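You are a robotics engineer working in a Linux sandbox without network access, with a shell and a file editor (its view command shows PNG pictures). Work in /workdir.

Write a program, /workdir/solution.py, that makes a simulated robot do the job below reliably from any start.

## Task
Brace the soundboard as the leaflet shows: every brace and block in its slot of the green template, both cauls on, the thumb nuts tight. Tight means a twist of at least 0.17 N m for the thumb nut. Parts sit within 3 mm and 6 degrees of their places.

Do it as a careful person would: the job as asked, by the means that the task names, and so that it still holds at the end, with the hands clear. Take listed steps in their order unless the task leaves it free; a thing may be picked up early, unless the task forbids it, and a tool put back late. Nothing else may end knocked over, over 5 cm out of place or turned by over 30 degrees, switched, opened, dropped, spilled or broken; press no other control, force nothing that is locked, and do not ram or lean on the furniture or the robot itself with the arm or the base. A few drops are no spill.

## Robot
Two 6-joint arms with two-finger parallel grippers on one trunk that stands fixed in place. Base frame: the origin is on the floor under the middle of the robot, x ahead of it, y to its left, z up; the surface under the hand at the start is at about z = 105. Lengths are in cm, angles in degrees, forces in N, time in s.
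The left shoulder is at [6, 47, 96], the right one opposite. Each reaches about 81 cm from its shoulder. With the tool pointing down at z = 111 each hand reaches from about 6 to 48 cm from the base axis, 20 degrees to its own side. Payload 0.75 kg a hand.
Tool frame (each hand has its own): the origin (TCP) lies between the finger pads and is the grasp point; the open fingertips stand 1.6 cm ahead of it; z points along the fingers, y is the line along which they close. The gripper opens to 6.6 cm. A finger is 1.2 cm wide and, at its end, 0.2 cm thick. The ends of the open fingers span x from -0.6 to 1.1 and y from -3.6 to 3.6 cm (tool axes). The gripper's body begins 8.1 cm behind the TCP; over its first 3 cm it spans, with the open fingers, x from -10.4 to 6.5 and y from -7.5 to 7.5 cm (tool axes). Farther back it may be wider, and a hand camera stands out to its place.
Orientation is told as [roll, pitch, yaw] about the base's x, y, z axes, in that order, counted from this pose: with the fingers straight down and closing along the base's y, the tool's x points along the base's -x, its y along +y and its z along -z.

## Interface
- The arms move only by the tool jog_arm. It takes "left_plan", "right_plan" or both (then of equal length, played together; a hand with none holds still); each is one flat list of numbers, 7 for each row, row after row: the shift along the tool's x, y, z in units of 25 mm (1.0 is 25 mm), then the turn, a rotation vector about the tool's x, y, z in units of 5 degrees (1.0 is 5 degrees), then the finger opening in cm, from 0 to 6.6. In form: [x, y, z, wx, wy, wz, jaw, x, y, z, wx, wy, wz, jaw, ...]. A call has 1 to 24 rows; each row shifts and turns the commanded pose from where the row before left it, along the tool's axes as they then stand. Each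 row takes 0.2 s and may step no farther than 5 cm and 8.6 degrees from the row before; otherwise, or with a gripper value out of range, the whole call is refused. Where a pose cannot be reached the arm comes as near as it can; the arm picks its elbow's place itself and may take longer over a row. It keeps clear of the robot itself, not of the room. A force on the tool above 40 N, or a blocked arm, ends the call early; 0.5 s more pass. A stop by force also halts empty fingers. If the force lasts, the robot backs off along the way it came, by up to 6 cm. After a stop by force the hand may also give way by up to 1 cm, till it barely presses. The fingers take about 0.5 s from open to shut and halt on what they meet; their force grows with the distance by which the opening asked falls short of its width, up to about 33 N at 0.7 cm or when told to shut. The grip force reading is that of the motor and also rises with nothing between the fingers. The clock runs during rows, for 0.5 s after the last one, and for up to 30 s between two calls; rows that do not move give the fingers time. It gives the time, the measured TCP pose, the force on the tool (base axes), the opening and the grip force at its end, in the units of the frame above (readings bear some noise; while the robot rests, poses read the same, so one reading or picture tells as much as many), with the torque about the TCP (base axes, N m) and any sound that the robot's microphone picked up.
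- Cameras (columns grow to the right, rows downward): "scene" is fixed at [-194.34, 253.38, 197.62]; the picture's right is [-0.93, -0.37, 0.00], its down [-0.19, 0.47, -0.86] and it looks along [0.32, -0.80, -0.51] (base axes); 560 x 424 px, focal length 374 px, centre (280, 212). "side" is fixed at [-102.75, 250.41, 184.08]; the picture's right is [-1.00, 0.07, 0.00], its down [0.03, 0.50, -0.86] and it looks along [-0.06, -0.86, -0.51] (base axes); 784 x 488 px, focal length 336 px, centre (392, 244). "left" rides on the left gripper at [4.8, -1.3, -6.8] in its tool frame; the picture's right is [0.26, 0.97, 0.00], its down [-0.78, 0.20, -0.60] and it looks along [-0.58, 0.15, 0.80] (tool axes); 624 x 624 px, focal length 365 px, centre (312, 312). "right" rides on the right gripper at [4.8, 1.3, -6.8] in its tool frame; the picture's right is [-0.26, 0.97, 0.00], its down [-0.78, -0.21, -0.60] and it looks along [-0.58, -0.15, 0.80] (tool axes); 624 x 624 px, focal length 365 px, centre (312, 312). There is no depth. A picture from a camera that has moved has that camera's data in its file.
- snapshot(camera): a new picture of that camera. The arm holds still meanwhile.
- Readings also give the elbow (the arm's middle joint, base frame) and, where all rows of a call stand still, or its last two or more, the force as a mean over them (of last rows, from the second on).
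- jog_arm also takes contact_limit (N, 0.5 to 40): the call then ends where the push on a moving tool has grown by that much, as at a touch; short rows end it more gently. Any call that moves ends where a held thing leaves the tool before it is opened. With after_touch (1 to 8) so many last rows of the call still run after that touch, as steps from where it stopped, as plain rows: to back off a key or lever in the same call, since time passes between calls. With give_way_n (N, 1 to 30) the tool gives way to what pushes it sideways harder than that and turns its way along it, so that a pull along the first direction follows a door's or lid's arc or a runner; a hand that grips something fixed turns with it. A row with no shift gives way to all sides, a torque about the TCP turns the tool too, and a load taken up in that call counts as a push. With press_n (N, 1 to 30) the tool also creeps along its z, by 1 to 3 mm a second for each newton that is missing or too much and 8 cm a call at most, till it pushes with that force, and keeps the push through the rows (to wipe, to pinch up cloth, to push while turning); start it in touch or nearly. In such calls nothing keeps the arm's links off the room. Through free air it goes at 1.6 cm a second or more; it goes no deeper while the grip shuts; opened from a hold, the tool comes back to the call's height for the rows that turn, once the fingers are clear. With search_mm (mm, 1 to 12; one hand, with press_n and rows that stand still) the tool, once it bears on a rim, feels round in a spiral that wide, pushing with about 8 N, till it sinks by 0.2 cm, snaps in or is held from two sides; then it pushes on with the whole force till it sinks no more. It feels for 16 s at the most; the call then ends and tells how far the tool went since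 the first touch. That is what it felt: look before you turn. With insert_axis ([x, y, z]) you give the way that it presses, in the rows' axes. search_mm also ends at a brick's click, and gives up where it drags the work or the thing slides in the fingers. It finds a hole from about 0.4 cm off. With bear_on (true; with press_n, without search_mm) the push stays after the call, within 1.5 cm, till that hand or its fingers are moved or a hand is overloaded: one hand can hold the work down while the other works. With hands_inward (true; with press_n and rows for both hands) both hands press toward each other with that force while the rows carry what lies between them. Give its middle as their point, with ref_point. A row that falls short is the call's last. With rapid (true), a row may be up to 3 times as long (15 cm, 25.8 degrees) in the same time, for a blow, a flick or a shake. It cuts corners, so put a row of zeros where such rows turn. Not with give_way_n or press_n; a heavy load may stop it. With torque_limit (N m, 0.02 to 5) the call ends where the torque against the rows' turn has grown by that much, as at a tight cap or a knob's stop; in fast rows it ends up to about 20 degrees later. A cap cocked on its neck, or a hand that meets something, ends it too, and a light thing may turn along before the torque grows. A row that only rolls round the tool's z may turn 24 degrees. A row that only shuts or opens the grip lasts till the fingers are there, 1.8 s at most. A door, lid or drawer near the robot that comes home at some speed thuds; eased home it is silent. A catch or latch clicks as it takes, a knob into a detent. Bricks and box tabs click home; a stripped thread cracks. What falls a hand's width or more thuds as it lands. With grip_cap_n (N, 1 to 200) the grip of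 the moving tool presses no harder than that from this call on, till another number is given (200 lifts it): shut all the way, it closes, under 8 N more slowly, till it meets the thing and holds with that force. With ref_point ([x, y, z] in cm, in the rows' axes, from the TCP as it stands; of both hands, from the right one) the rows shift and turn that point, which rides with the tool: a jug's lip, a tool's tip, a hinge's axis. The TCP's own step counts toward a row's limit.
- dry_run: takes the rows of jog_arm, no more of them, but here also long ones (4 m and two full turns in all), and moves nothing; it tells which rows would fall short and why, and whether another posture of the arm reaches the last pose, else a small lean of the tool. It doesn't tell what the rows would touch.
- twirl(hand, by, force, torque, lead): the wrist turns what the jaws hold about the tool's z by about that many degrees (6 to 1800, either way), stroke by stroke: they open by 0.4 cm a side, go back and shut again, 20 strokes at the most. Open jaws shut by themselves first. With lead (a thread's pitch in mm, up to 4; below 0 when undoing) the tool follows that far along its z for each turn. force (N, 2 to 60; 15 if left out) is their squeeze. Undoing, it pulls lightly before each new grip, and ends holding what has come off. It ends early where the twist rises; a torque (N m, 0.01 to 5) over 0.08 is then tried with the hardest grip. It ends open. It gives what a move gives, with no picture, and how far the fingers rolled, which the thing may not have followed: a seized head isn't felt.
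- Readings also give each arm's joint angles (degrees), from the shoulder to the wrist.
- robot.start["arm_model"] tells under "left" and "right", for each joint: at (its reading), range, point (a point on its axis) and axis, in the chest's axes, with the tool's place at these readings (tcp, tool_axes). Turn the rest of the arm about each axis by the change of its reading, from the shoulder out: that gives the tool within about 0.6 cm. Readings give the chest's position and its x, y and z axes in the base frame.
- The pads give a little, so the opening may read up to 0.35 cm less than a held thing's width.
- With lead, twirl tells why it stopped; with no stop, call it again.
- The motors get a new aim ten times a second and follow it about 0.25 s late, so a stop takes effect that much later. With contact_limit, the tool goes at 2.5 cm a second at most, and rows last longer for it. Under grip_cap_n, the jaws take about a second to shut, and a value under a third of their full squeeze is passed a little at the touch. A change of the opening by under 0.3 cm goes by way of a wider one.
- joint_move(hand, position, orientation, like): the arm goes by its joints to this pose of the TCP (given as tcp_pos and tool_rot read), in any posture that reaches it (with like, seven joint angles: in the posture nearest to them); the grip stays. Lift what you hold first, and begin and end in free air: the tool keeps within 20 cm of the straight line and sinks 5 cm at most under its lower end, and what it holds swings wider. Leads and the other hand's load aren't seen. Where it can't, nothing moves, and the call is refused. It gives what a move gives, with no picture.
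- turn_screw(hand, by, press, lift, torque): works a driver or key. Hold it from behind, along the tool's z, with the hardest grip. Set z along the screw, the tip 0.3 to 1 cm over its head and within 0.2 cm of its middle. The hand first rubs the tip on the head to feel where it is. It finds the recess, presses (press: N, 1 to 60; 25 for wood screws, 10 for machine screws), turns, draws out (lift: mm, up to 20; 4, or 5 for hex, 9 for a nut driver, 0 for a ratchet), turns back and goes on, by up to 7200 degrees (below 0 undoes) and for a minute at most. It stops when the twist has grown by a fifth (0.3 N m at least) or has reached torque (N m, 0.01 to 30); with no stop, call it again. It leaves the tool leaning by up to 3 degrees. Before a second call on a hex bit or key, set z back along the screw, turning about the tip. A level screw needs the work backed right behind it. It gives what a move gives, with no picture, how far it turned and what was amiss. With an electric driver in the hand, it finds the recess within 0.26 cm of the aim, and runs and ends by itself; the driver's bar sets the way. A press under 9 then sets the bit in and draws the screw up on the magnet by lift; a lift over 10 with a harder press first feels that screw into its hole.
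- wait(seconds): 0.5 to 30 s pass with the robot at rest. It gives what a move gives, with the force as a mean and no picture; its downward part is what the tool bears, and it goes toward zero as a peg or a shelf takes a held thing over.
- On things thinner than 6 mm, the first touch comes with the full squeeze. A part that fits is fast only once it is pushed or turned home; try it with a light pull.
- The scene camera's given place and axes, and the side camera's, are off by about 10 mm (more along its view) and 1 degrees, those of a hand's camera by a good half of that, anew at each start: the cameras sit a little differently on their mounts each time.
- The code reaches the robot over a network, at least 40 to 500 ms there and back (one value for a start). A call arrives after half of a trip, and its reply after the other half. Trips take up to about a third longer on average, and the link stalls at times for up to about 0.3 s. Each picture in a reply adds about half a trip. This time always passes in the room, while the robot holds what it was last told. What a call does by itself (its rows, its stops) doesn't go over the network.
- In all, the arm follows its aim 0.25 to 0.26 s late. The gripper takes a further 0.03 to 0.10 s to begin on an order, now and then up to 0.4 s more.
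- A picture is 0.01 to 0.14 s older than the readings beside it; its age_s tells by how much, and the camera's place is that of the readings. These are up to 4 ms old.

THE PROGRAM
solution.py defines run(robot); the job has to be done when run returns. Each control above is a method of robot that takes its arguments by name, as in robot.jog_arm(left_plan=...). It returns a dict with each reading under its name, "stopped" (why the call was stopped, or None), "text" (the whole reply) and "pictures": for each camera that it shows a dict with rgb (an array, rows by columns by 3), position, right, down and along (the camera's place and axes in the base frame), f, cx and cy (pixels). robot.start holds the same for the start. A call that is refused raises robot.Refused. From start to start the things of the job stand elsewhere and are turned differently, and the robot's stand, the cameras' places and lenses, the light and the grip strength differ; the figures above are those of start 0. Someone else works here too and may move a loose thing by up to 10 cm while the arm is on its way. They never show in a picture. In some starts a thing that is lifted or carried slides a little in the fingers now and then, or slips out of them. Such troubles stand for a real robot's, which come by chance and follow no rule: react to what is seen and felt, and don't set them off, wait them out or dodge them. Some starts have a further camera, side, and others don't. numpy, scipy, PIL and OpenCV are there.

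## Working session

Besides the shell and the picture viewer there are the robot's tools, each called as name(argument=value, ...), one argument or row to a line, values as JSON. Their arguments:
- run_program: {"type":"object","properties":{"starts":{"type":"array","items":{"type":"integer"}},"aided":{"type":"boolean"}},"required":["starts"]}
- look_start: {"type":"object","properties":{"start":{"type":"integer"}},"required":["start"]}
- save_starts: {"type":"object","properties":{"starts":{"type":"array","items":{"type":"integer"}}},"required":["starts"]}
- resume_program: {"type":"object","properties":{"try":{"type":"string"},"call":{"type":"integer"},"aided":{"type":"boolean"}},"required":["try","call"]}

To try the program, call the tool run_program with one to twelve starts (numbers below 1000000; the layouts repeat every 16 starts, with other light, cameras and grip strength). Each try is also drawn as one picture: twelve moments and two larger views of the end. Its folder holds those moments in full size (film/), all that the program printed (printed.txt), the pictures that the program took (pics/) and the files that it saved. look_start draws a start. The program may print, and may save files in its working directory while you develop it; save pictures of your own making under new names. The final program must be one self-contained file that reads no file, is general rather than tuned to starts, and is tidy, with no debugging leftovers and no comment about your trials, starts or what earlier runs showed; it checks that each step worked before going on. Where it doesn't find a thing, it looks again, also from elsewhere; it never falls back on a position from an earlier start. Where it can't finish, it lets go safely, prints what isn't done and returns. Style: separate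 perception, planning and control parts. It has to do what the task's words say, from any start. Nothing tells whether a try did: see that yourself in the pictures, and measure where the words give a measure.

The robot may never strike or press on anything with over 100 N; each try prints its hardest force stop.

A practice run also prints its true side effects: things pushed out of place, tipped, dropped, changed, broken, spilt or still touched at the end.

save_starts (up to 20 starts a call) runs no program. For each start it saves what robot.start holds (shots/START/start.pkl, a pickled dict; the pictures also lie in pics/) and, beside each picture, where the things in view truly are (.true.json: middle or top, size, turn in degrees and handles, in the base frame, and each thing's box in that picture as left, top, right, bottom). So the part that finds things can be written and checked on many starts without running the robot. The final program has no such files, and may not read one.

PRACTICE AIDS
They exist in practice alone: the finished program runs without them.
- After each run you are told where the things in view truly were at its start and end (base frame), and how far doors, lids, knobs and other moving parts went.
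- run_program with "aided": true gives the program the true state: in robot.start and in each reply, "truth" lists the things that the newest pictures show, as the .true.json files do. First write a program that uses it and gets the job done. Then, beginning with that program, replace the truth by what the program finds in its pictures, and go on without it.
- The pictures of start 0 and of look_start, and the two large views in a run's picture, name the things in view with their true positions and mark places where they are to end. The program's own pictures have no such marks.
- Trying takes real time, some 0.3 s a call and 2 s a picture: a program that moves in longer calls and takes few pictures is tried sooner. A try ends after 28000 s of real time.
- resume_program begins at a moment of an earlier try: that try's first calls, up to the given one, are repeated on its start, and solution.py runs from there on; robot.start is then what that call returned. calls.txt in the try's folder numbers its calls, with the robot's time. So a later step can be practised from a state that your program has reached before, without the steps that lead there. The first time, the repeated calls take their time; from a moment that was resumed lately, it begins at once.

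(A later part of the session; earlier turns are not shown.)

View /workdir/tmp/a.png

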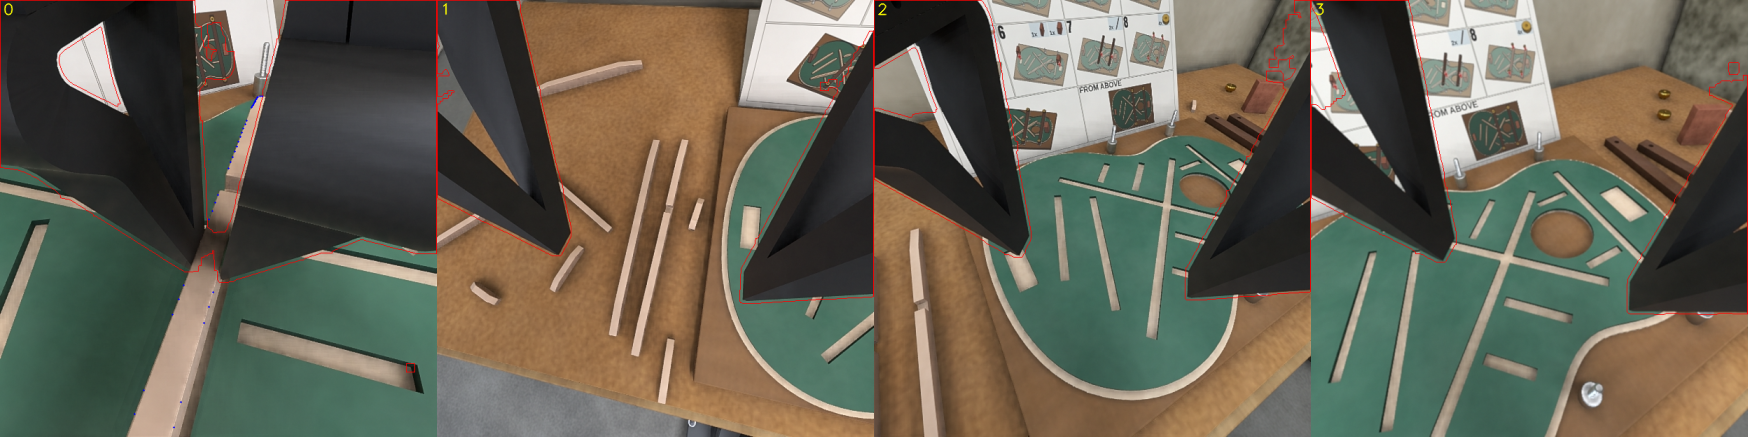

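```bash
cd /workdir; ls -la src dev; wc -l src/*.py
```

```text
dev:
total 420
drwxr-xr-x 3 agent agent   4096 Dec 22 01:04 .
drwxr-xr-x 9 agent agent   4096 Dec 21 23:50 ..
drwxr-xr-x 2 agent agent   4096 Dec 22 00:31 __pycache__
-rw-r--r-- 1 agent agent 228640 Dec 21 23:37 ba0.pkl
-rw-r--r-- 1 agent agent   6729 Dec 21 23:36 ba0.py
-rw-r--r-- 1 agent agent    623 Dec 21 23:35 ba0.txt
-rw-r--r-- 1 agent agent    168 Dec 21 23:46 core.py
-rw-r--r-- 1 agent agent   1003 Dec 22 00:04 e1.py
-rw-r--r-- 1 agent agent    672 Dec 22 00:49 e2.py
-rw-r--r-- 1 agent agent    756 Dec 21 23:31 err0.py
-rw-r--r-- 1 agent agent   2121 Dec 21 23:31 err1.py
-rw-r--r-- 1 agent agent   2184 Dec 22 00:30 explib.py
-rw-r--r-- 1 agent agent   3223 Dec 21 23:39 fing0.py
-rw-r--r-- 1 agent agent   1343 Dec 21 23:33 geo1.py
-rw-r--r-- 1 agent agent   3625 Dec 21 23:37 geo2.py
-rw-r--r-- 1 agent agent   1681 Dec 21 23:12 kin.py
-rw-r--r-- 1 agent agent  47815 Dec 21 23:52 layouts.pkl
-rw-r--r-- 1 agent agent   1244 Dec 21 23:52 layouts.py
-rw-r--r-- 1 agent agent   1028 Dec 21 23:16 logs.py
-rw-r--r-- 1 agent agent    457 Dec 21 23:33 mo.pkl
-rw-r--r-- 1 agent agent    658 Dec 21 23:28 mont.py
-rw-r--r-- 1 agent agent   2833 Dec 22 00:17 off.py
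-rw-r--r-- 1 agent agent    484 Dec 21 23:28 ortho.py
-rw-r--r-- 1 agent agent   1009 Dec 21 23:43 plt.py
-rw-r--r-- 1 agent agent   1895 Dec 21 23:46 t_cal.py
-rw-r--r-- 1 agent agent    809 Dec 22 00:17 t_env.py
-rw-r--r-- 1 agent agent    828 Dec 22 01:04 t_fm.py
-rw-r--r-- 1 agent agent   1261 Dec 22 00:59 t_goal.py
-rw-r--r-- 1 agent agent    962 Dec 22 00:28 t_hand.py
-rw-r--r-- 1 agent agent   1069 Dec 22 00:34 t_k.py
-rw-r--r-- 1 agent agent    221 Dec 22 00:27 t_lag.py
-rw-r--r-- 1 agent agent    604 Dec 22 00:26 t_log.py
-rw-r--r-- 1 agent agent   1359 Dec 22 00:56 t_plan.py
-rw-r--r-- 1 agent agent    183 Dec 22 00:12 t_prof.py
-rw-r--r-- 1 agent agent   1229 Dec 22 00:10 t_shape.py
-rw-r--r-- 1 agent agent   1475 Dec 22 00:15 t_spot.py
-rw-r--r-- 1 agent agent    593 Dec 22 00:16 t_z.py
-rw-r--r-- 1 agent agent   2749 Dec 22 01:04 x.py

src:
total 96
drwxr-xr-x 2 agent agent  4096 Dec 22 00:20 .
drwxr-xr-x 9 agent agent  4096 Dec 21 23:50 ..
-rw-r--r-- 1 agent agent 12250 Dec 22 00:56 a_geometry.py
-rw-r--r-- 1 agent agent 18050 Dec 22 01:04 b_vision.py
-rw-r--r-- 1 agent agent 12937 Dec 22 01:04 c_parts.py
-rw-r--r-- 1 agent agent  8039 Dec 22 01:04 d_scene.py
-rw-r--r-- 1 agent agent 14365 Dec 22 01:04 e_planning.py
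-rw-r--r-- 1 agent agent  5908 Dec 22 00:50 f_control.py
-rw-r--r-- 1 agent agent  6581 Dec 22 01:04 g_rig.py
  307 src/a_geometry.py
  364 src/b_vision.py
  271 src/c_parts.py
  167 src/d_scene.py
  281 src/e_planning.py
  127 src/f_control.py
  139 src/g_rig.py
 1656 total
```

```bash
cd /workdir; cat src/a_geometry.py src/b_vision.py
```

```text
"""Braces a guitar soundboard with two arms.

The program has five parts: geometry (shapes and kinematics), perception (what the hand cameras
show), planning (grasps and paths), control (moving the arms) and the job itself.
Lengths are in cm and angles in degrees. Poses are 4 x 4 matrices in the base frame.
"""
import itertools
from dataclasses import dataclass

import cv2
import numpy as np
from scipy.interpolate import CubicSpline
from scipy.ndimage import map_coordinates
from scipy.spatial import ConvexHull
from scipy.spatial.transform import Rotation

# ======================================================================================
# Geometry: poses, solids, the board, the parts and the arms
# ======================================================================================

SIDES = ("left", "right")
SIGN = {"left": 1, "right": -1}
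UP = np.array([0.0, 0.0, 1.0])


def other(side):
    return "right" if side == "left" else "left"


def wrap(angle, period=360.0):
    return (angle + period / 2) % period - period / 2


def unit(v):
    return v / np.maximum(np.linalg.norm(v, axis=-1, keepdims=True), 1e-12)


def rot(axis, angle):
    """Rotation matrices about a coordinate axis, for one angle or an array of them."""
    a = np.radians(angle)
    i, j = (axis + 1) % 3, (axis + 2) % 3
    m = np.zeros(np.shape(a) + (3, 3))
    m[..., axis, axis] = 1
    m[..., i, i] = m[..., j, j] = np.cos(a)
    m[..., j, i] = np.sin(a)
    m[..., i, j] = -np.sin(a)
    return m


def turn(vector):
    return Rotation.from_rotvec(vector, degrees=True).as_matrix()


def turn_vector(matrix):
    return Rotation.from_matrix(matrix).as_rotvec(degrees=True)


def pose(position=(0, 0, 0), rotation=np.eye(3)):
    t = np.zeros(np.broadcast_shapes(np.shape(position)[:-1], np.shape(rotation)[:-2]) + (4, 4))
    t[..., :3, :3], t[..., :3, 3], t[..., 3, 3] = rotation, position, 1
    return t


def flat_pose(x, y, z, yaw):
    return pose((x, y, z), rot(2, yaw))


def inverse(t):
    r = np.swapaxes(t[..., :3, :3], -1, -2)
    return pose(-(r @ t[..., :3, 3:])[..., 0], r)


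def carry(t, points):
    return np.asarray(points) @ t[:3, :3].T + t[:3, 3]


def shifted(t, shift):
    """The pose moved along the base's axes."""
    return pose(t[..., :3, 3] + shift, t[..., :3, :3])


def nudged(t, step):
    """The pose shifted by step[:3] and turned by step[3:], in its own axes."""
    return t @ pose(step[..., :3], turn(step[..., 3:]))


def difference(a, b):
    """The step that nudges pose a onto pose b."""
    d = inverse(a) @ b
    return np.concatenate([d[..., :3, 3], turn_vector(d[..., :3, :3])], axis=-1)


def blend(a, b, share):
    share = np.asarray(share, float)[..., None]
    return nudged(a, share * difference(a, b))


def yaw_of(t):
    return np.degrees(np.arctan2(t[1, 0], t[0, 0]))


def tilt_of(t):
    return np.degrees(np.arccos(np.clip(t[2, 2], -1, 1)))


class Solid:
    """A convex body, given by its corners."""

    def __init__(self, corners, planes=None):
        self.corners = np.asarray(corners, float)
        self.planes = np.unique(ConvexHull(self.corners).equations.round(6), axis=0) if planes is None else planes

    def moved(self, t):
        normals = self.planes[:, :3] @ t[:3, :3].T
        return Solid(carry(t, self.corners), np.c_[normals, self.planes[:, 3] - normals @ t[:3, 3]])

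    def clearance(self, points):
        """A lower bound of each point's distance; negative inside."""
        return (points @ self.planes[:, :3].T + self.planes[:, 3]).max(axis=-1)

    def hides(self, eye, points, margin=0.0):
        """Which points lie behind the body, as seen from the eye."""
        start = self.planes[:, :3] @ eye + self.planes[:, 3] - margin
        rate = (points - eye) @ self.planes[:, :3].T
        rate[np.abs(rate) < 1e-9] = 1e-9
        at = -start / rate
        enter = np.where(rate < 0, at, 0).max(axis=-1)
        leave = np.where(rate > 0, at, 1).min(axis=-1)
        return np.maximum(enter, 0) < np.minimum(leave, 1)


def box(x, y, z):
    return Solid(list(itertools.product(x, y, z)))


def cylinder(radius, bottom, top, centre=(0, 0), facets=24):
    a = np.linspace(0, 2 * np.pi, facets, endpoint=False)
    return Solid([(centre[0] + radius * np.cos(b), centre[1] + radius * np.sin(b), z) for b in a for z in (bottom, top)])


# --- The arms ---------------------------------------------------------------------------

TOOL_DOWN = np.diag([-1.0, 1.0, -1.0])
FLANGE = np.array([[0.0, 0, 1], [0, 1, 0], [-1, 0, 0]])
UPPER_ARM = np.array([6.0, 0.0, 30.0])
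FOREARM, HAND = 30.0, 20.0
JOINT_LOW = np.array([-175.0, -104, 13, -175, -105, -175])
JOINT_HIGH = np.array([175.0, 70, 178, 175, 126, 175])
PAD_X, TIP_Z = 0.315, 1.6


def shoulder(side):
    return np.array([6.0, 47.0 * SIGN[side], 96.0])


def arm_chain(side, q):
    """Elbow, wrist and tool pose for joint angles q (..., 6)."""
    s = SIGN[side]
    upper = rot(2, -s * q[..., 0]) @ rot(1, q[..., 1])
    elbow = shoulder(side) + upper @ UPPER_ARM
    fore = upper @ rot(1, q[..., 2] - 90)
    wrist = elbow + FOREARM * fore[..., 0]
    hand = fore @ rot(0, -s * q[..., 3]) @ rot(1, q[..., 4]) @ rot(0, -s * q[..., 5])
    return elbow, wrist, pose(wrist + HAND * hand[..., 0], hand @ FLANGE)


def forward(side, q):
    return arm_chain(side, q)[2]


def backward(side, t):
    """Joint angles for tool poses, and how much farther the wrist could still reach."""
    s = SIGN[side]
    wrist = t[..., :3, 3] - HAND * t[..., :3, 2] - shoulder(side)
    upper, crook = np.linalg.norm(UPPER_ARM), np.arctan2(UPPER_ARM[0], UPPER_ARM[2])
    distance = np.linalg.norm(wrist, axis=-1)
    bend = np.arccos(np.clip((distance ** 2 - upper ** 2 - FOREARM ** 2) / (2 * upper * FOREARM), -1, 1))
    lean = (np.arctan2(np.hypot(wrist[..., 0], wrist[..., 1]), wrist[..., 2])
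            - np.arctan2(FOREARM * np.sin(bend), upper + FOREARM * np.cos(bend)))
    heading = np.arctan2(wrist[..., 1], wrist[..., 0])
    fore = rot(2, np.degrees(heading)) @ rot(1, np.degrees(lean + bend) - 90)
    m = np.swapaxes(fore, -1, -2) @ t[..., :3, :3] @ FLANGE.T
    q = [-s * heading, lean - crook, bend + crook, -s * np.arctan2(m[..., 1, 0], -m[..., 2, 0]),
         np.arccos(np.clip(m[..., 0, 0], -1, 1)), -s * np.arctan2(m[..., 0, 1], m[..., 0, 2])]
    return np.degrees(np.stack(q, axis=-1)), upper + FOREARM - distance


def jacobian(side, q):
    """How the tool moves (shift, turn; its own axes) for one degree of each joint."""
    return difference(forward(side, q), forward(side, q + 0.01 * np.eye(6))).T / 0.01


def tool_pose(position, yaw=0.0, lean=0.0, roll=0.0):
    """Fingers down, then leaning outward along the yaw direction."""
    return pose(position, rot(2, yaw) @ rot(1, -np.asarray(lean)) @ rot(0, roll) @ TOOL_DOWN)


def camera_mount(side):
    s = SIGN[side]
    axes = np.array([[0.2568 * s, 0.9665, 0], [-0.7749, 0.2060 * s, -0.5975], [-0.5776, 0.1532 * s, 0.8019]])
    return pose((4.775, -1.275 * s, -6.76), Rotation.from_matrix(axes.T).as_matrix())


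FINGER_WEDGE = Solid([(0.805, 0, 1.6), (-0.175, 0, 1.6), (0.805, 0.177, 1.6), (-0.175, 0.177, 1.6),
                      (1.45, 0.5, -3.4), (-1.93, 0.5, -3.4), (1.83, 2.38, -3.4), (-1.93, 2.38, -3.4)])
FINGER_ROOT = Solid([(x, y, z) for y in (0.5, 3.0) for x, z in
                     ((1.8, -3.3), (3.0, -4.2), (3.6, -5.5), (3.6, -8.2), (-3.2, -8.2), (-1.95, -3.3))])


def finger_solids(gap, shape=FINGER_WEDGE):
    """Both fingers in the tool's axes."""
    return [shape.moved(pose((0, s * gap / 2, 0), np.diag([1.0, s, 1.0]))) for s in (1, -1)]


# --- The board and the parts ---------------------------------------------------------------

TABLE_Z, BOARD_Z, FLOOR_Z, TEMPLATE_Z = 80.0, 82.0, 82.35, 82.7
COLLAR_Z, STUD_TOP_Z = 84.0, 86.5
STUDS = [(-13.8, -2.0), (13.8, -2.0), (-13.8, -14.2), (13.8, -14.2)]
SOUND_HOLE = (0.0, -9.0, 3.58)
OUTLINE_RADII = [20.28, 20.32, 20.40, 20.53, 20.68, 20.79, 20.81, 20.71, 20.45, 20.08, 19.57, 18.96, 18.23,
                 17.41, 16.53, 15.59, 14.63, 13.66, 12.80, 12.12, 11.65, 11.42, 11.41, 11.66, 12.27, 13.47,
                 15.29, 17.15, 18.65, 19.77, 20.57, 21.08, 21.33, 21.42, 21.40, 21.34, 21.30]
SLOT_PLAY = (0.16, 0.10)


@dataclass(eq=False)
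class Kind:
    """A kind of part. Its own frame lies in the middle of its foot, x along its length, towards its notch."""
    name: str
    family: str
    size: tuple
    count: int = 1
    notch: float = 0.0

    def __post_init__(self):
        length, width, height = self.size
        self.profile = [(-length / 2, height), (length / 2, height)]
        if self.family == "brace":
            flat = length / 2 - min(3.5, 0.22 * length)
            self.profile = [(-length / 2, 0.6 * height), (-flat, height), (flat, height), (length / 2, 0.6 * height)]
        section = self.profile + [(length / 2, 0), (-length / 2, 0)]
        self.solid = Solid([(x, y, z) for y in (-width / 2, width / 2) for x, z in section])
        if self.family == "nut":
            self.solid = cylinder(length / 2, 0, height)

    def height_at(self, x):
        return np.interp(x, *zip(*self.profile))


LOWER_CROSS = Kind("lower cross brace", "brace", (27.5, 0.9, 1.6), notch=3.25)
UPPER_CROSS = Kind("upper cross brace", "brace", (25.5, 0.9, 1.6), notch=2.25)
SHOULDER_BAR = Kind("shoulder bar", "brace", (18.5, 0.9, 1.6))
LONG_TONE_BAR = Kind("long tone bar", "brace", (15.0, 0.8, 1.3))
SHORT_TONE_BAR = Kind("short tone bar", "brace", (12.0, 0.8, 1.3))
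FINGER_BRACE = Kind("finger brace", "brace", (6.2, 0.8, 1.3), 2)
SHORT_BRACE = Kind("short brace", "brace", (4.2, 0.8, 1.3), 4)
NECK_BLOCK = Kind("neck block", "block", (5.5, 3.0, 6.0))
TAIL_BLOCK = Kind("tail block", "block", (5.0, 1.8, 6.5))
CAUL = Kind("caul", "caul", (31.0, 2.2, 1.4), 2)
NUT = Kind("thumb nut", "nut", (2.5, 2.5, 1.4), 4)
KINDS = [LOWER_CROSS, UPPER_CROSS, SHOULDER_BAR, LONG_TONE_BAR, SHORT_TONE_BAR, FINGER_BRACE, SHORT_BRACE,
         NECK_BLOCK, TAIL_BLOCK, CAUL, NUT]

# The slots in the board's frame: kind, x, y and direction.
SLOTS = [(LOWER_CROSS, -2.298, 0.298, -45), (UPPER_CROSS, 1.591, -0.409, -135),
         (LONG_TONE_BAR, -1.39, 8.795, -21), (SHORT_TONE_BAR, 2.205, 12.29, -21), (SHOULDER_BAR, 0, -14.2, 0),
         (FINGER_BRACE, 6.364, -2, -45), (FINGER_BRACE, -6.364, -2, 45),
         (SHORT_BRACE, 9.19, 2.243, -45), (SHORT_BRACE, -9.19, 2.243, 45),
         (SHORT_BRACE, 5, -11, 90), (SHORT_BRACE, -5, -11, 90),
         (NECK_BLOCK, 0, -18.3, 0), (TAIL_BLOCK, 0, 17.9, 0)]


def template_outline(step=1.5):
    """Points on the template's outer edge, and their outward normals."""
    radius = CubicSpline(np.linspace(0, 180, len(OUTLINE_RADII)), OUTLINE_RADII, bc_type="clamped")

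    def at(a):
        return np.c_[np.sin(np.radians(a)), np.cos(np.radians(a))] * radius(np.abs(a))[:, None]

    a = np.arange(-180 + step / 2, 180, step)
    along = unit(at(a + 0.01) - at(a - 0.01))
    return at(a), np.c_[-along[:, 1], along[:, 0]]


def template_edges():
    """Points on every edge of the template, normals that point into the green, and slot numbers."""
    points, normals = template_outline()
    points, normals, owner = [points], [-normals], [np.full(len(points), -1)]
    for number, (kind, x, y, yaw) in enumerate(SLOTS):
        play = SLOT_PLAY[::-1] if kind.family == "block" else SLOT_PLAY
        half = (np.array(kind.size[:2]) + play) / 2
        for axis, s in itertools.product((0, 1), (1, -1)):
            span = half[1 - axis] - 0.25
            local = np.zeros((max(3, int(span / 0.2)), 2))
            local[:, axis], local[:, 1 - axis] = s * half[axis], np.linspace(-span, span, len(local))
            world = local @ rot(2, yaw)[:2, :2].T + (x, y)
            world = world[np.linalg.norm(world - (0, -2), axis=1) > 1.2]
            points.append(world)
            normals.append(np.tile(s * rot(2, yaw)[:2, axis], (len(world), 1)))
            owner.append(np.full(len(world), number))
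    return np.vstack(points), np.vstack(normals), np.concatenate(owner)


STUD_SOLIDS = [s for c in STUDS for s in (cylinder(0.75, BOARD_Z, COLLAR_Z, c, 8), cylinder(0.3, COLLAR_Z, STUD_TOP_Z, c, 8))]
BOARD_HALF = 16.8
BOARD_SOLID = box((-BOARD_HALF, BOARD_HALF), (-23.0, 22.0), (TABLE_Z, BOARD_Z))


# ======================================================================================
# Perception: fitting known shapes to the edges in a picture
# ======================================================================================

class View:
    """One picture of a hand camera, with the arm's state when it was taken."""

    def __init__(self, side, picture, joints, gap):
        self.side, self.joints, self.gap = side, joints, gap
        self.rgb = np.asarray(picture["rgb"])
        self.colours = self.rgb.astype(np.float32)
        self.focal = picture["f"]
        self.centre = np.array([picture["cx"], picture["cy"]])
        self.size = np.array(self.rgb.shape[1::-1])
        self.camera = self.tool = self.near_finger = None
        self.fingers = []

    def locate(self, camera, mount):
        self.camera, self.tool = camera, camera @ inverse(mount)
        self.fingers = [s.moved(self.tool) for shape in (FINGER_WEDGE, FINGER_ROOT) for s in finger_solids(self.gap, shape)]
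        if self.near_finger is None:
            r, g, b = self.channels(1.0)
            black = (np.maximum(np.maximum(r, g), b) < 100) & (r < 1.25 * b + 8) & (g < 1.25 * r + 6)
            black = cv2.morphologyEx((black & self.finger_mask(0.4)).astype(np.uint8), cv2.MORPH_OPEN, np.ones((5, 5)))
            self.near_finger = cv2.dilate(black | self.finger_mask(-0.1, True), np.ones((9, 9)))

    def project(self, points, camera=None):
        camera = self.camera if camera is None else camera
        local = (points - camera[:3, 3]) @ camera[:3, :3]
        return self.centre + self.focal * local[..., :2] / np.maximum(local[..., 2:], 0.05)

    def rays(self, pixels, camera=None):
        camera = self.camera if camera is None else camera
        flat = (np.asarray(pixels) - self.centre) / self.focal
        return np.concatenate([flat, np.ones_like(flat[..., :1])], axis=-1) @ camera[:3, :3].T

    def on_plane(self, pixels, height, camera=None):
        camera = self.camera if camera is None else camera
        rays = self.rays(pixels, camera)
        return camera[:3, 3] + rays * (height - camera[2, 3]) / np.minimum(rays[..., 2:], -0.02)

    def in_frame(self, pixels, border=3):
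        return ((pixels > border) & (pixels < self.size - border)).all(axis=-1)

    def sees(self, points, solids=(), margin=0.12):
        """Which points are in the picture and hidden neither by the fingers nor by the solids."""
        pixels = self.project(points)
        seen = self.in_frame(pixels) & (sample(self.near_finger, pixels) == 0)
        for solid in solids:
            seen[seen] = ~solid.hides(self.camera[:3, 3], points[seen], margin)
        return seen

    def finger_mask(self, margin=0.15, tips_only=False, cell=4):
< truncated lines 363-366 >
...argin) for s in solids], axis=0)
        return cv2.resize(hidden.reshape(rows.shape).astype(np.uint8), tuple(self.size), interpolation=cv2.INTER_NEAREST) > 0

    def channels(self, blur=0.0):
        return cv2.split(cv2.GaussianBlur(self.colours, (0, 0), blur) if blur else self.colours)

    def silhouette(self, solid):
        mask = np.zeros(self.rgb.shape[:2], np.uint8)
        corners = np.round((np.clip(self.project(solid.corners), -3000, 3000) - 0.5) * 8).astype(np.int32)
        return cv2.fillConvexPoly(mask, cv2.convexHull(corners), 1, shift=3) > 0

    def green(self):
        r, g, b = self.channels(1.0)
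        return (g > 1.2 * r + 4) & (g > 0.92 * b)


def sample(image, pixels):
    if image.ndim == 3:
        return np.stack([sample(image[..., c], pixels) for c in range(3)], axis=-1)
    return map_coordinates(image, [pixels[..., 1] - 0.5, pixels[..., 0] - 0.5], order=1, mode="nearest")


def find_steps(image, pixels, normals, reach):
    """Along each normal, where the image falls (or its colour changes) most steeply, and by how much per pixel."""
    offsets = np.arange(-np.ceil(reach) - 1.5, np.ceil(reach) + 1.51, 0.5)
    profile = sample(image, pixels[:, None] + normals[:, None] * offsets[:, None])
    fall = profile[:, :-2] - profile[:, 2:]
    fall = (fall[:, :-2] + 2 * fall[:, 1:-1] + fall[:, 2:]) / 4
    fall = np.linalg.norm(fall, axis=2) if image.ndim == 3 else fall
    offsets = offsets[2:-2]
    best = (fall * (1 - 0.3 * (offsets / (reach + 1)) ** 2))[:, 1:-1].argmax(axis=1) + 1
    a, b, c = (fall[np.arange(len(best)), best + k] for k in (-1, 0, 1))
    found = offsets[best] + 0.25 * np.clip((a - c) / np.minimum(a - 2 * b + c, -1e-6), -1, 1)
    return pixels + normals * found[:, None], np.where((b >= a) & (b >= c), b, 0)


def outline_points(view, corners, spacing, camera=None, wanted=None):
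    """Points on the outline of a convex body as the camera sees it, with outward normals in the picture."""
    pixels = view.project(corners, camera)
    ring = cv2.convexHull(pixels.astype(np.float32), returnPoints=False)[:, 0]
    points, normals = [np.zeros((0, 3))], [np.zeros((0, 2))]
    for i, j in zip(ring, np.roll(ring, -1)):
        edge = pixels[j] - pixels[i]
        length = np.linalg.norm(edge)
        if length < 2 or (wanted and not wanted(i, j)):
            continue
        normal = np.array([edge[1], -edge[0]]) / length
        normal *= np.sign(normal @ (pixels[i] - pixels[ring].mean(axis=0)))
        count = int(np.clip(max(length / spacing, min(3, length / 3)), 1, 80))
        inset = min(0.5, 2.0 / length)
        share = inset + (1 - 2 * inset) * (np.arange(count) + 0.5) / count
        points.append(corners[i] + share[:, None] * (corners[j] - corners[i]))
        normals.append(np.tile(normal, (count, 1)))
    return np.vstack(points), np.vstack(normals)


def robust_fit(misfit, start, scale, prior=None, rounds=4):
    """Least squares that shrugs off outliers. The prior is an information matrix about zero.

    Gives the values, the information that the data hold about them, and the final misfits.
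    """
    x = np.array(start, float)
    prior = 1e-6 * np.eye(len(x)) if prior is None else prior
    for _ in range(rounds):
        r = misfit(x)
        slope = np.array([misfit(x + 1e-3 * e) - r for e in np.eye(len(x))]).T / 1e-3
        weight = 1 / (1 + (r / scale) ** 2) / scale ** 2
        information = slope.T @ (slope * weight[:, None])
        x -= np.linalg.solve(information + prior, slope.T @ (r * weight) + prior @ x)
    return x, information, misfit(x)


def prior_of(*spreads):
    return np.diag(1.0 / np.square(np.hstack(spreads)))


TEMPLATE_EDGES = template_edges()
MAP_SCALE, MAP_HALF = 10, 45


def outline_distance_map():
    """Distance to the template's outer edge on a grid in the board's frame; negative inside."""
    inside = np.zeros((2 * MAP_HALF * MAP_SCALE,) * 2, np.uint8)
    cv2.fillPoly(inside, [np.round((template_outline()[0] + MAP_HALF) * MAP_SCALE - 0.5).astype(np.int32)], 1)
    return (cv2.distanceTransform(1 - inside, cv2.DIST_L2, 5) - cv2.distanceTransform(inside, cv2.DIST_L2, 5)) / MAP_SCALE


OUTLINE_DISTANCE = outline_distance_map()


def green_patches(view):
    """The large green areas of a picture, with their slots closed, and where the fingers are."""
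    r, g, b = view.channels(1.0)
    green = view.green()
    dark = cv2.morphologyEx(((np.maximum(r, b) < 80) & ~green).astype(np.uint8), cv2.MORPH_OPEN, np.ones((11, 11)))
    fingers = cv2.dilate(dark & view.finger_mask(1.2), np.ones((15, 15))) > 0
    solid = cv2.morphologyEx((green & ~fingers).astype(np.uint8), cv2.MORPH_OPEN, np.ones((5, 5)))
    count, labels, stats, _ = cv2.connectedComponentsWithStats(solid)
    areas = stats[1:, cv2.CC_STAT_AREA]
    large = np.isin(labels, 1 + np.flatnonzero(areas > max(1500, 0.1 * areas.max(initial=0))))
    return cv2.morphologyEx(large.astype(np.uint8), cv2.MORPH_CLOSE, np.ones((15, 15))), fingers


def spot_board(view):
    """A rough pose of the board from the green in one picture, or None."""
    patches, fingers = green_patches(view)
    rows, columns = np.mgrid[8:view.size[1]:16, 8:view.size[0]:16].reshape(2, -1)
    ground = view.on_plane(np.c_[columns, rows], TEMPLATE_Z)[:, :2]
    usable = ~fingers[rows, columns] & (np.linalg.norm(ground - (55, 0), axis=1) < 50)
    ground, green = ground[usable], patches[rows, columns][usable] > 0
    if green.sum() < 40:
        return None
    best, steps = (-np.inf, None), np.arange(-14, 14.1, 2.0)
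    places = ground[green].mean(axis=0) + np.array(list(itertools.product(steps, steps)))
    for yaw in range(-180, 180, 10):
        local = (ground - places[:, None]) @ rot(2, yaw)[:2, :2]
        depth = np.clip(sample(OUTLINE_DISTANCE, (local + MAP_HALF) * MAP_SCALE), -2, 2)
        score = (depth * np.where(green, -1, 1)).mean(axis=1)
        if score.max() > best[0]:
            best = score.max(), flat_pose(*places[score.argmax()], 0, yaw)
    return best[1]


def align_outline(view, camera, prior):
    """Brings the camera (in the board's frame) near its true pose by the green's outer edge."""
    patches, fingers = green_patches(view)
    contours = cv2.findContours(patches, cv2.RETR_EXTERNAL, cv2.CHAIN_APPROX_NONE)[0]
    if not contours:
        return camera
    pixels = np.vstack(contours)[::4, 0]
    near_finger = cv2.dilate(fingers.astype(np.uint8), np.ones((9, 9)))[pixels[:, 1], pixels[:, 0]] > 0
    pixels = pixels[view.in_frame(pixels, 10) & ~near_finger] + 0.5
    if len(pixels) < 30:
        return camera

    def misfit(step):
        ground = view.on_plane(pixels, TEMPLATE_Z, nudged(camera, step))
        return sample(OUTLINE_DISTANCE, (ground[:, :2] + MAP_HALF) * MAP_SCALE)

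    step = np.zeros(6)
    for scale in (2.0, 1.0, 0.5, 0.25):
        step = robust_fit(misfit, step, scale, prior * 10, 5)[0]
    return nudged(camera, step)


@dataclass
class Sighting:
    """A camera pose measured against the board or against the fingers."""
    side: str
    joints: np.ndarray
    camera: np.ndarray
    covariance: np.ndarray
    on_board: bool


def fit_camera(view, camera, edges, image, reaches, prior, least):
    """Moves a camera pose till known edges lie on the picture's; edges(camera) gives points and normals."""
    step = np.zeros(6)
    for reach in reaches:
        now = nudged(camera, step)
        points, normals = edges(now)
        if len(points) < least:
            return None
        found, strength = find_steps(image, view.project(points, now), normals, reach)
        clear = strength > 5
        if clear.sum() < least:
            return None
        points, normals, found = points[clear], normals[clear], found[clear]
        step, information, left = robust_fit(
            lambda s: ((view.project(points, nudged(camera, s)) - found) * normals).sum(axis=1),
            step, max(0.4, reach / 5), prior, 3)
    if (np.abs(left) < 0.7).sum() < max(least, 0.6 * len(clear)):
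        return None
    return nudged(camera, step), np.linalg.inv(information / 8 + 1e-3 * np.eye(6))


def sight_board(view, board, solids, filled, prior, rough=False):
    """The camera's pose in the board's frame, from the edges of the template."""
    camera = inverse(board) @ view.camera
    mount = inverse(view.tool) @ view.camera
    if rough:
        camera = align_outline(view, camera, prior)
    flat, inward, owner = TEMPLATE_EDGES
    free = ~np.isin(owner, filled)
    flat, inward = flat[free], np.c_[inward[free], np.zeros(free.sum())]
    fingers = [s.moved(inverse(view.camera)) for s in view.fingers]
    solids = [s.moved(inverse(board)) for s in solids] + STUD_SOLIDS

    def edges(now):
        wall_seen = ((now[:2, 3] - flat) * inward[:, :2]).sum(axis=1) < 0
        points = np.c_[flat, np.where(wall_seen, FLOOR_Z, TEMPLATE_Z)]
        pixels = view.project(points, now)
        along = view.project(points + 0.05 * np.cross(UP, inward), now) - pixels
        normals = unit(np.c_[-along[:, 1], along[:, 0]])
        across = ((view.project(points + 0.5 * inward, now) - pixels) * normals).sum(axis=1)
        sight = unit(points - now[:3, 3])
        hidden_width = (TEMPLATE_Z - FLOOR_Z) * np.abs((sight * inward).sum(axis=1) / sight[:, 2])
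        use = view.in_frame(pixels, 8) & (np.abs(across) > 2.5) & (hidden_width < 0.6)
        for solid in solids + [s.moved(now) for s in fingers]:
            use[use] = ~solid.hides(now[:3, 3], points[use], 0.2)
        return points[use], (normals * np.sign(across)[:, None])[use]

    reaches = (14, 9, 6, 4, 2.5, 2) if rough else (7, 4, 2.5, 2)
    fit = fit_camera(view, camera, edges, view.channels()[0], reaches, prior, 40)
    return fit and Sighting(view.side, view.joints, *fit, True)


def sight_fingers(view, mount, rough=False):
    """The camera's pose in the tool's frame, from the outlines of the empty fingers."""
    def edges(now):
        found = [outline_points(view, s.corners, 8, now, lambda i, j: min(i, j) < 4) for s in finger_solids(view.gap)]
        points, normals = (np.vstack(x) for x in zip(*found))
        use = (points[:, 2] > -1.9) & view.in_frame(view.project(points, now), 8)
        return points[use], -normals[use]

    brightness = 60 * np.log(view.rgb.max(axis=2).astype(np.float32) + 25)
    if rough:
        shifts = np.array(list(itertools.product(np.arange(-1.8, 1.81, 0.3), repeat=3)))
        smooth = cv2.GaussianBlur(np.minimum(brightness, 300), (0, 0), 4)
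        points, normals = edges(mount)
        pixels = view.project(points - shifts[:, None], mount)
        contrast = sample(smooth, pixels - 8 * normals) - sample(smooth, pixels + 8 * normals)
        mount = shifted(mount, shifts[np.clip(contrast, -30, 30).mean(axis=1).argmax()])
    reaches = (20, 12, 8, 5, 3, 2) if rough else (5, 3, 2)
    fit = fit_camera(view, mount, edges, brightness, reaches, prior_of([0.8] * 3, [0.5] * 3), 25)
    return fit and Sighting(view.side, view.joints, *fit, False)


class Calibration:
    """Where the hands, their cameras and the board truly are.

    Each arm has six joint offsets, a shift of its base and six errors of its camera's mount.
    """
    SPREAD = np.array([1, 1, 1, 4, 4, 4] + [1.0] * 3 + [0.6] * 6)
    BOARD_NOISE = np.diag(np.square([0.03] * 3 + [0.05] * 3))
    FINGER_NOISE = np.diag(np.square([0.03] * 3 + [0.15, 0.15, 0.08]))

    def __init__(self):
        self.values = np.zeros(33)
        self.covariance = np.diag(np.concatenate([self.SPREAD, self.SPREAD, [10, 10, 15]]) ** 2)
        self.before = self.values, self.covariance
        self.board_guess = np.eye(4)
        self.sightings = []
        self.nominal_mounts = {side: camera_mount(side) for side in SIDES}

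    def loosen_board(self, shift, angle, guess=None):
        """The board may have moved by about so much: earlier sightings no longer pin it down."""
        if guess is not None:
            step = inverse(self.board_guess) @ guess
            self.values = np.r_[self.values[:30], step[:2, 3], yaw_of(step)]
        self.covariance = self.covariance + np.diag(np.r_[np.zeros(30), shift, shift, angle] ** 2)
        self.before, self.sightings = (self.values, self.covariance), []

    def errors(self, side, values=None):
        values = self.values if values is None else values
        return values[:15] if side == "left" else values[15:30]

    def board(self, values=None):
        x, y, yaw = (self.values if values is None else values)[30:]
        return self.board_guess @ flat_pose(x, y, 0, yaw)

    def mount(self, side, values=None):
        return nudged(self.nominal_mounts[side], self.errors(side, values)[9:])

    def tool(self, side, joints, values=None):
        errors = self.errors(side, values)
        return shifted(forward(side, joints + errors[:6]), errors[6:9])

    def camera(self, side, joints, values=None):
        return self.tool(side, joints, values) @ self.mount(side, values)

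    def joints_for(self, side, tool):
        """The readings at which the tool truly has this pose, and the reach that is left."""
        errors = self.errors(side)
        joints, spare = backward(side, shifted(tool, -errors[6:9]))
        return joints - errors[:6], spare

    def camera_prior(self, side, joints):
        """Information about the camera's pose against the board before a new picture is used."""
        def seen(values):
            return inverse(self.board(values)) @ self.camera(side, joints, values)

        slope = difference(seen(self.values), np.array([seen(self.values + 1e-3 * e) for e in np.eye(33)])).T / 1e-3
        return np.linalg.inv(slope @ self.covariance @ slope.T + 25 * self.BOARD_NOISE)

    def add(self, sighting):
        self.sightings.append(sighting)
        groups = []
        for side, on_board in itertools.product(SIDES, (True, False)):
            own = [s for s in self.sightings if s.side == side and s.on_board == on_board]
            if own:
                noise = self.BOARD_NOISE if on_board else self.FINGER_NOISE
                whiten = np.linalg.inv(np.linalg.cholesky(np.array([s.covariance + noise for s in own])))
                groups.append((side, on_board, np.array([s.joints for s in own]), np.array([s.camera for s in own]), whiten))

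        def misfit(values):
            parts = []
            for side, on_board, joints, cameras, whiten in groups:
                model = inverse(self.board(values)) @ self.camera(side, joints, values) if on_board else self.mount(side, values)
                parts.append((whiten @ difference(cameras, model)[..., None]).ravel())
            return np.concatenate(parts)

        centre, prior = self.before[0], np.linalg.inv(self.before[1])
        step = robust_fit(lambda v: misfit(centre + v) / 30, self.values - centre, 1.0, prior / 900, 2)[0]
        step, information, _ = robust_fit(lambda v: misfit(centre + v) / 2.5, step, 1.0, prior / 6.25, 3)
        self.values, self.covariance = centre + step, np.linalg.inv(6.25 * information + prior)
```

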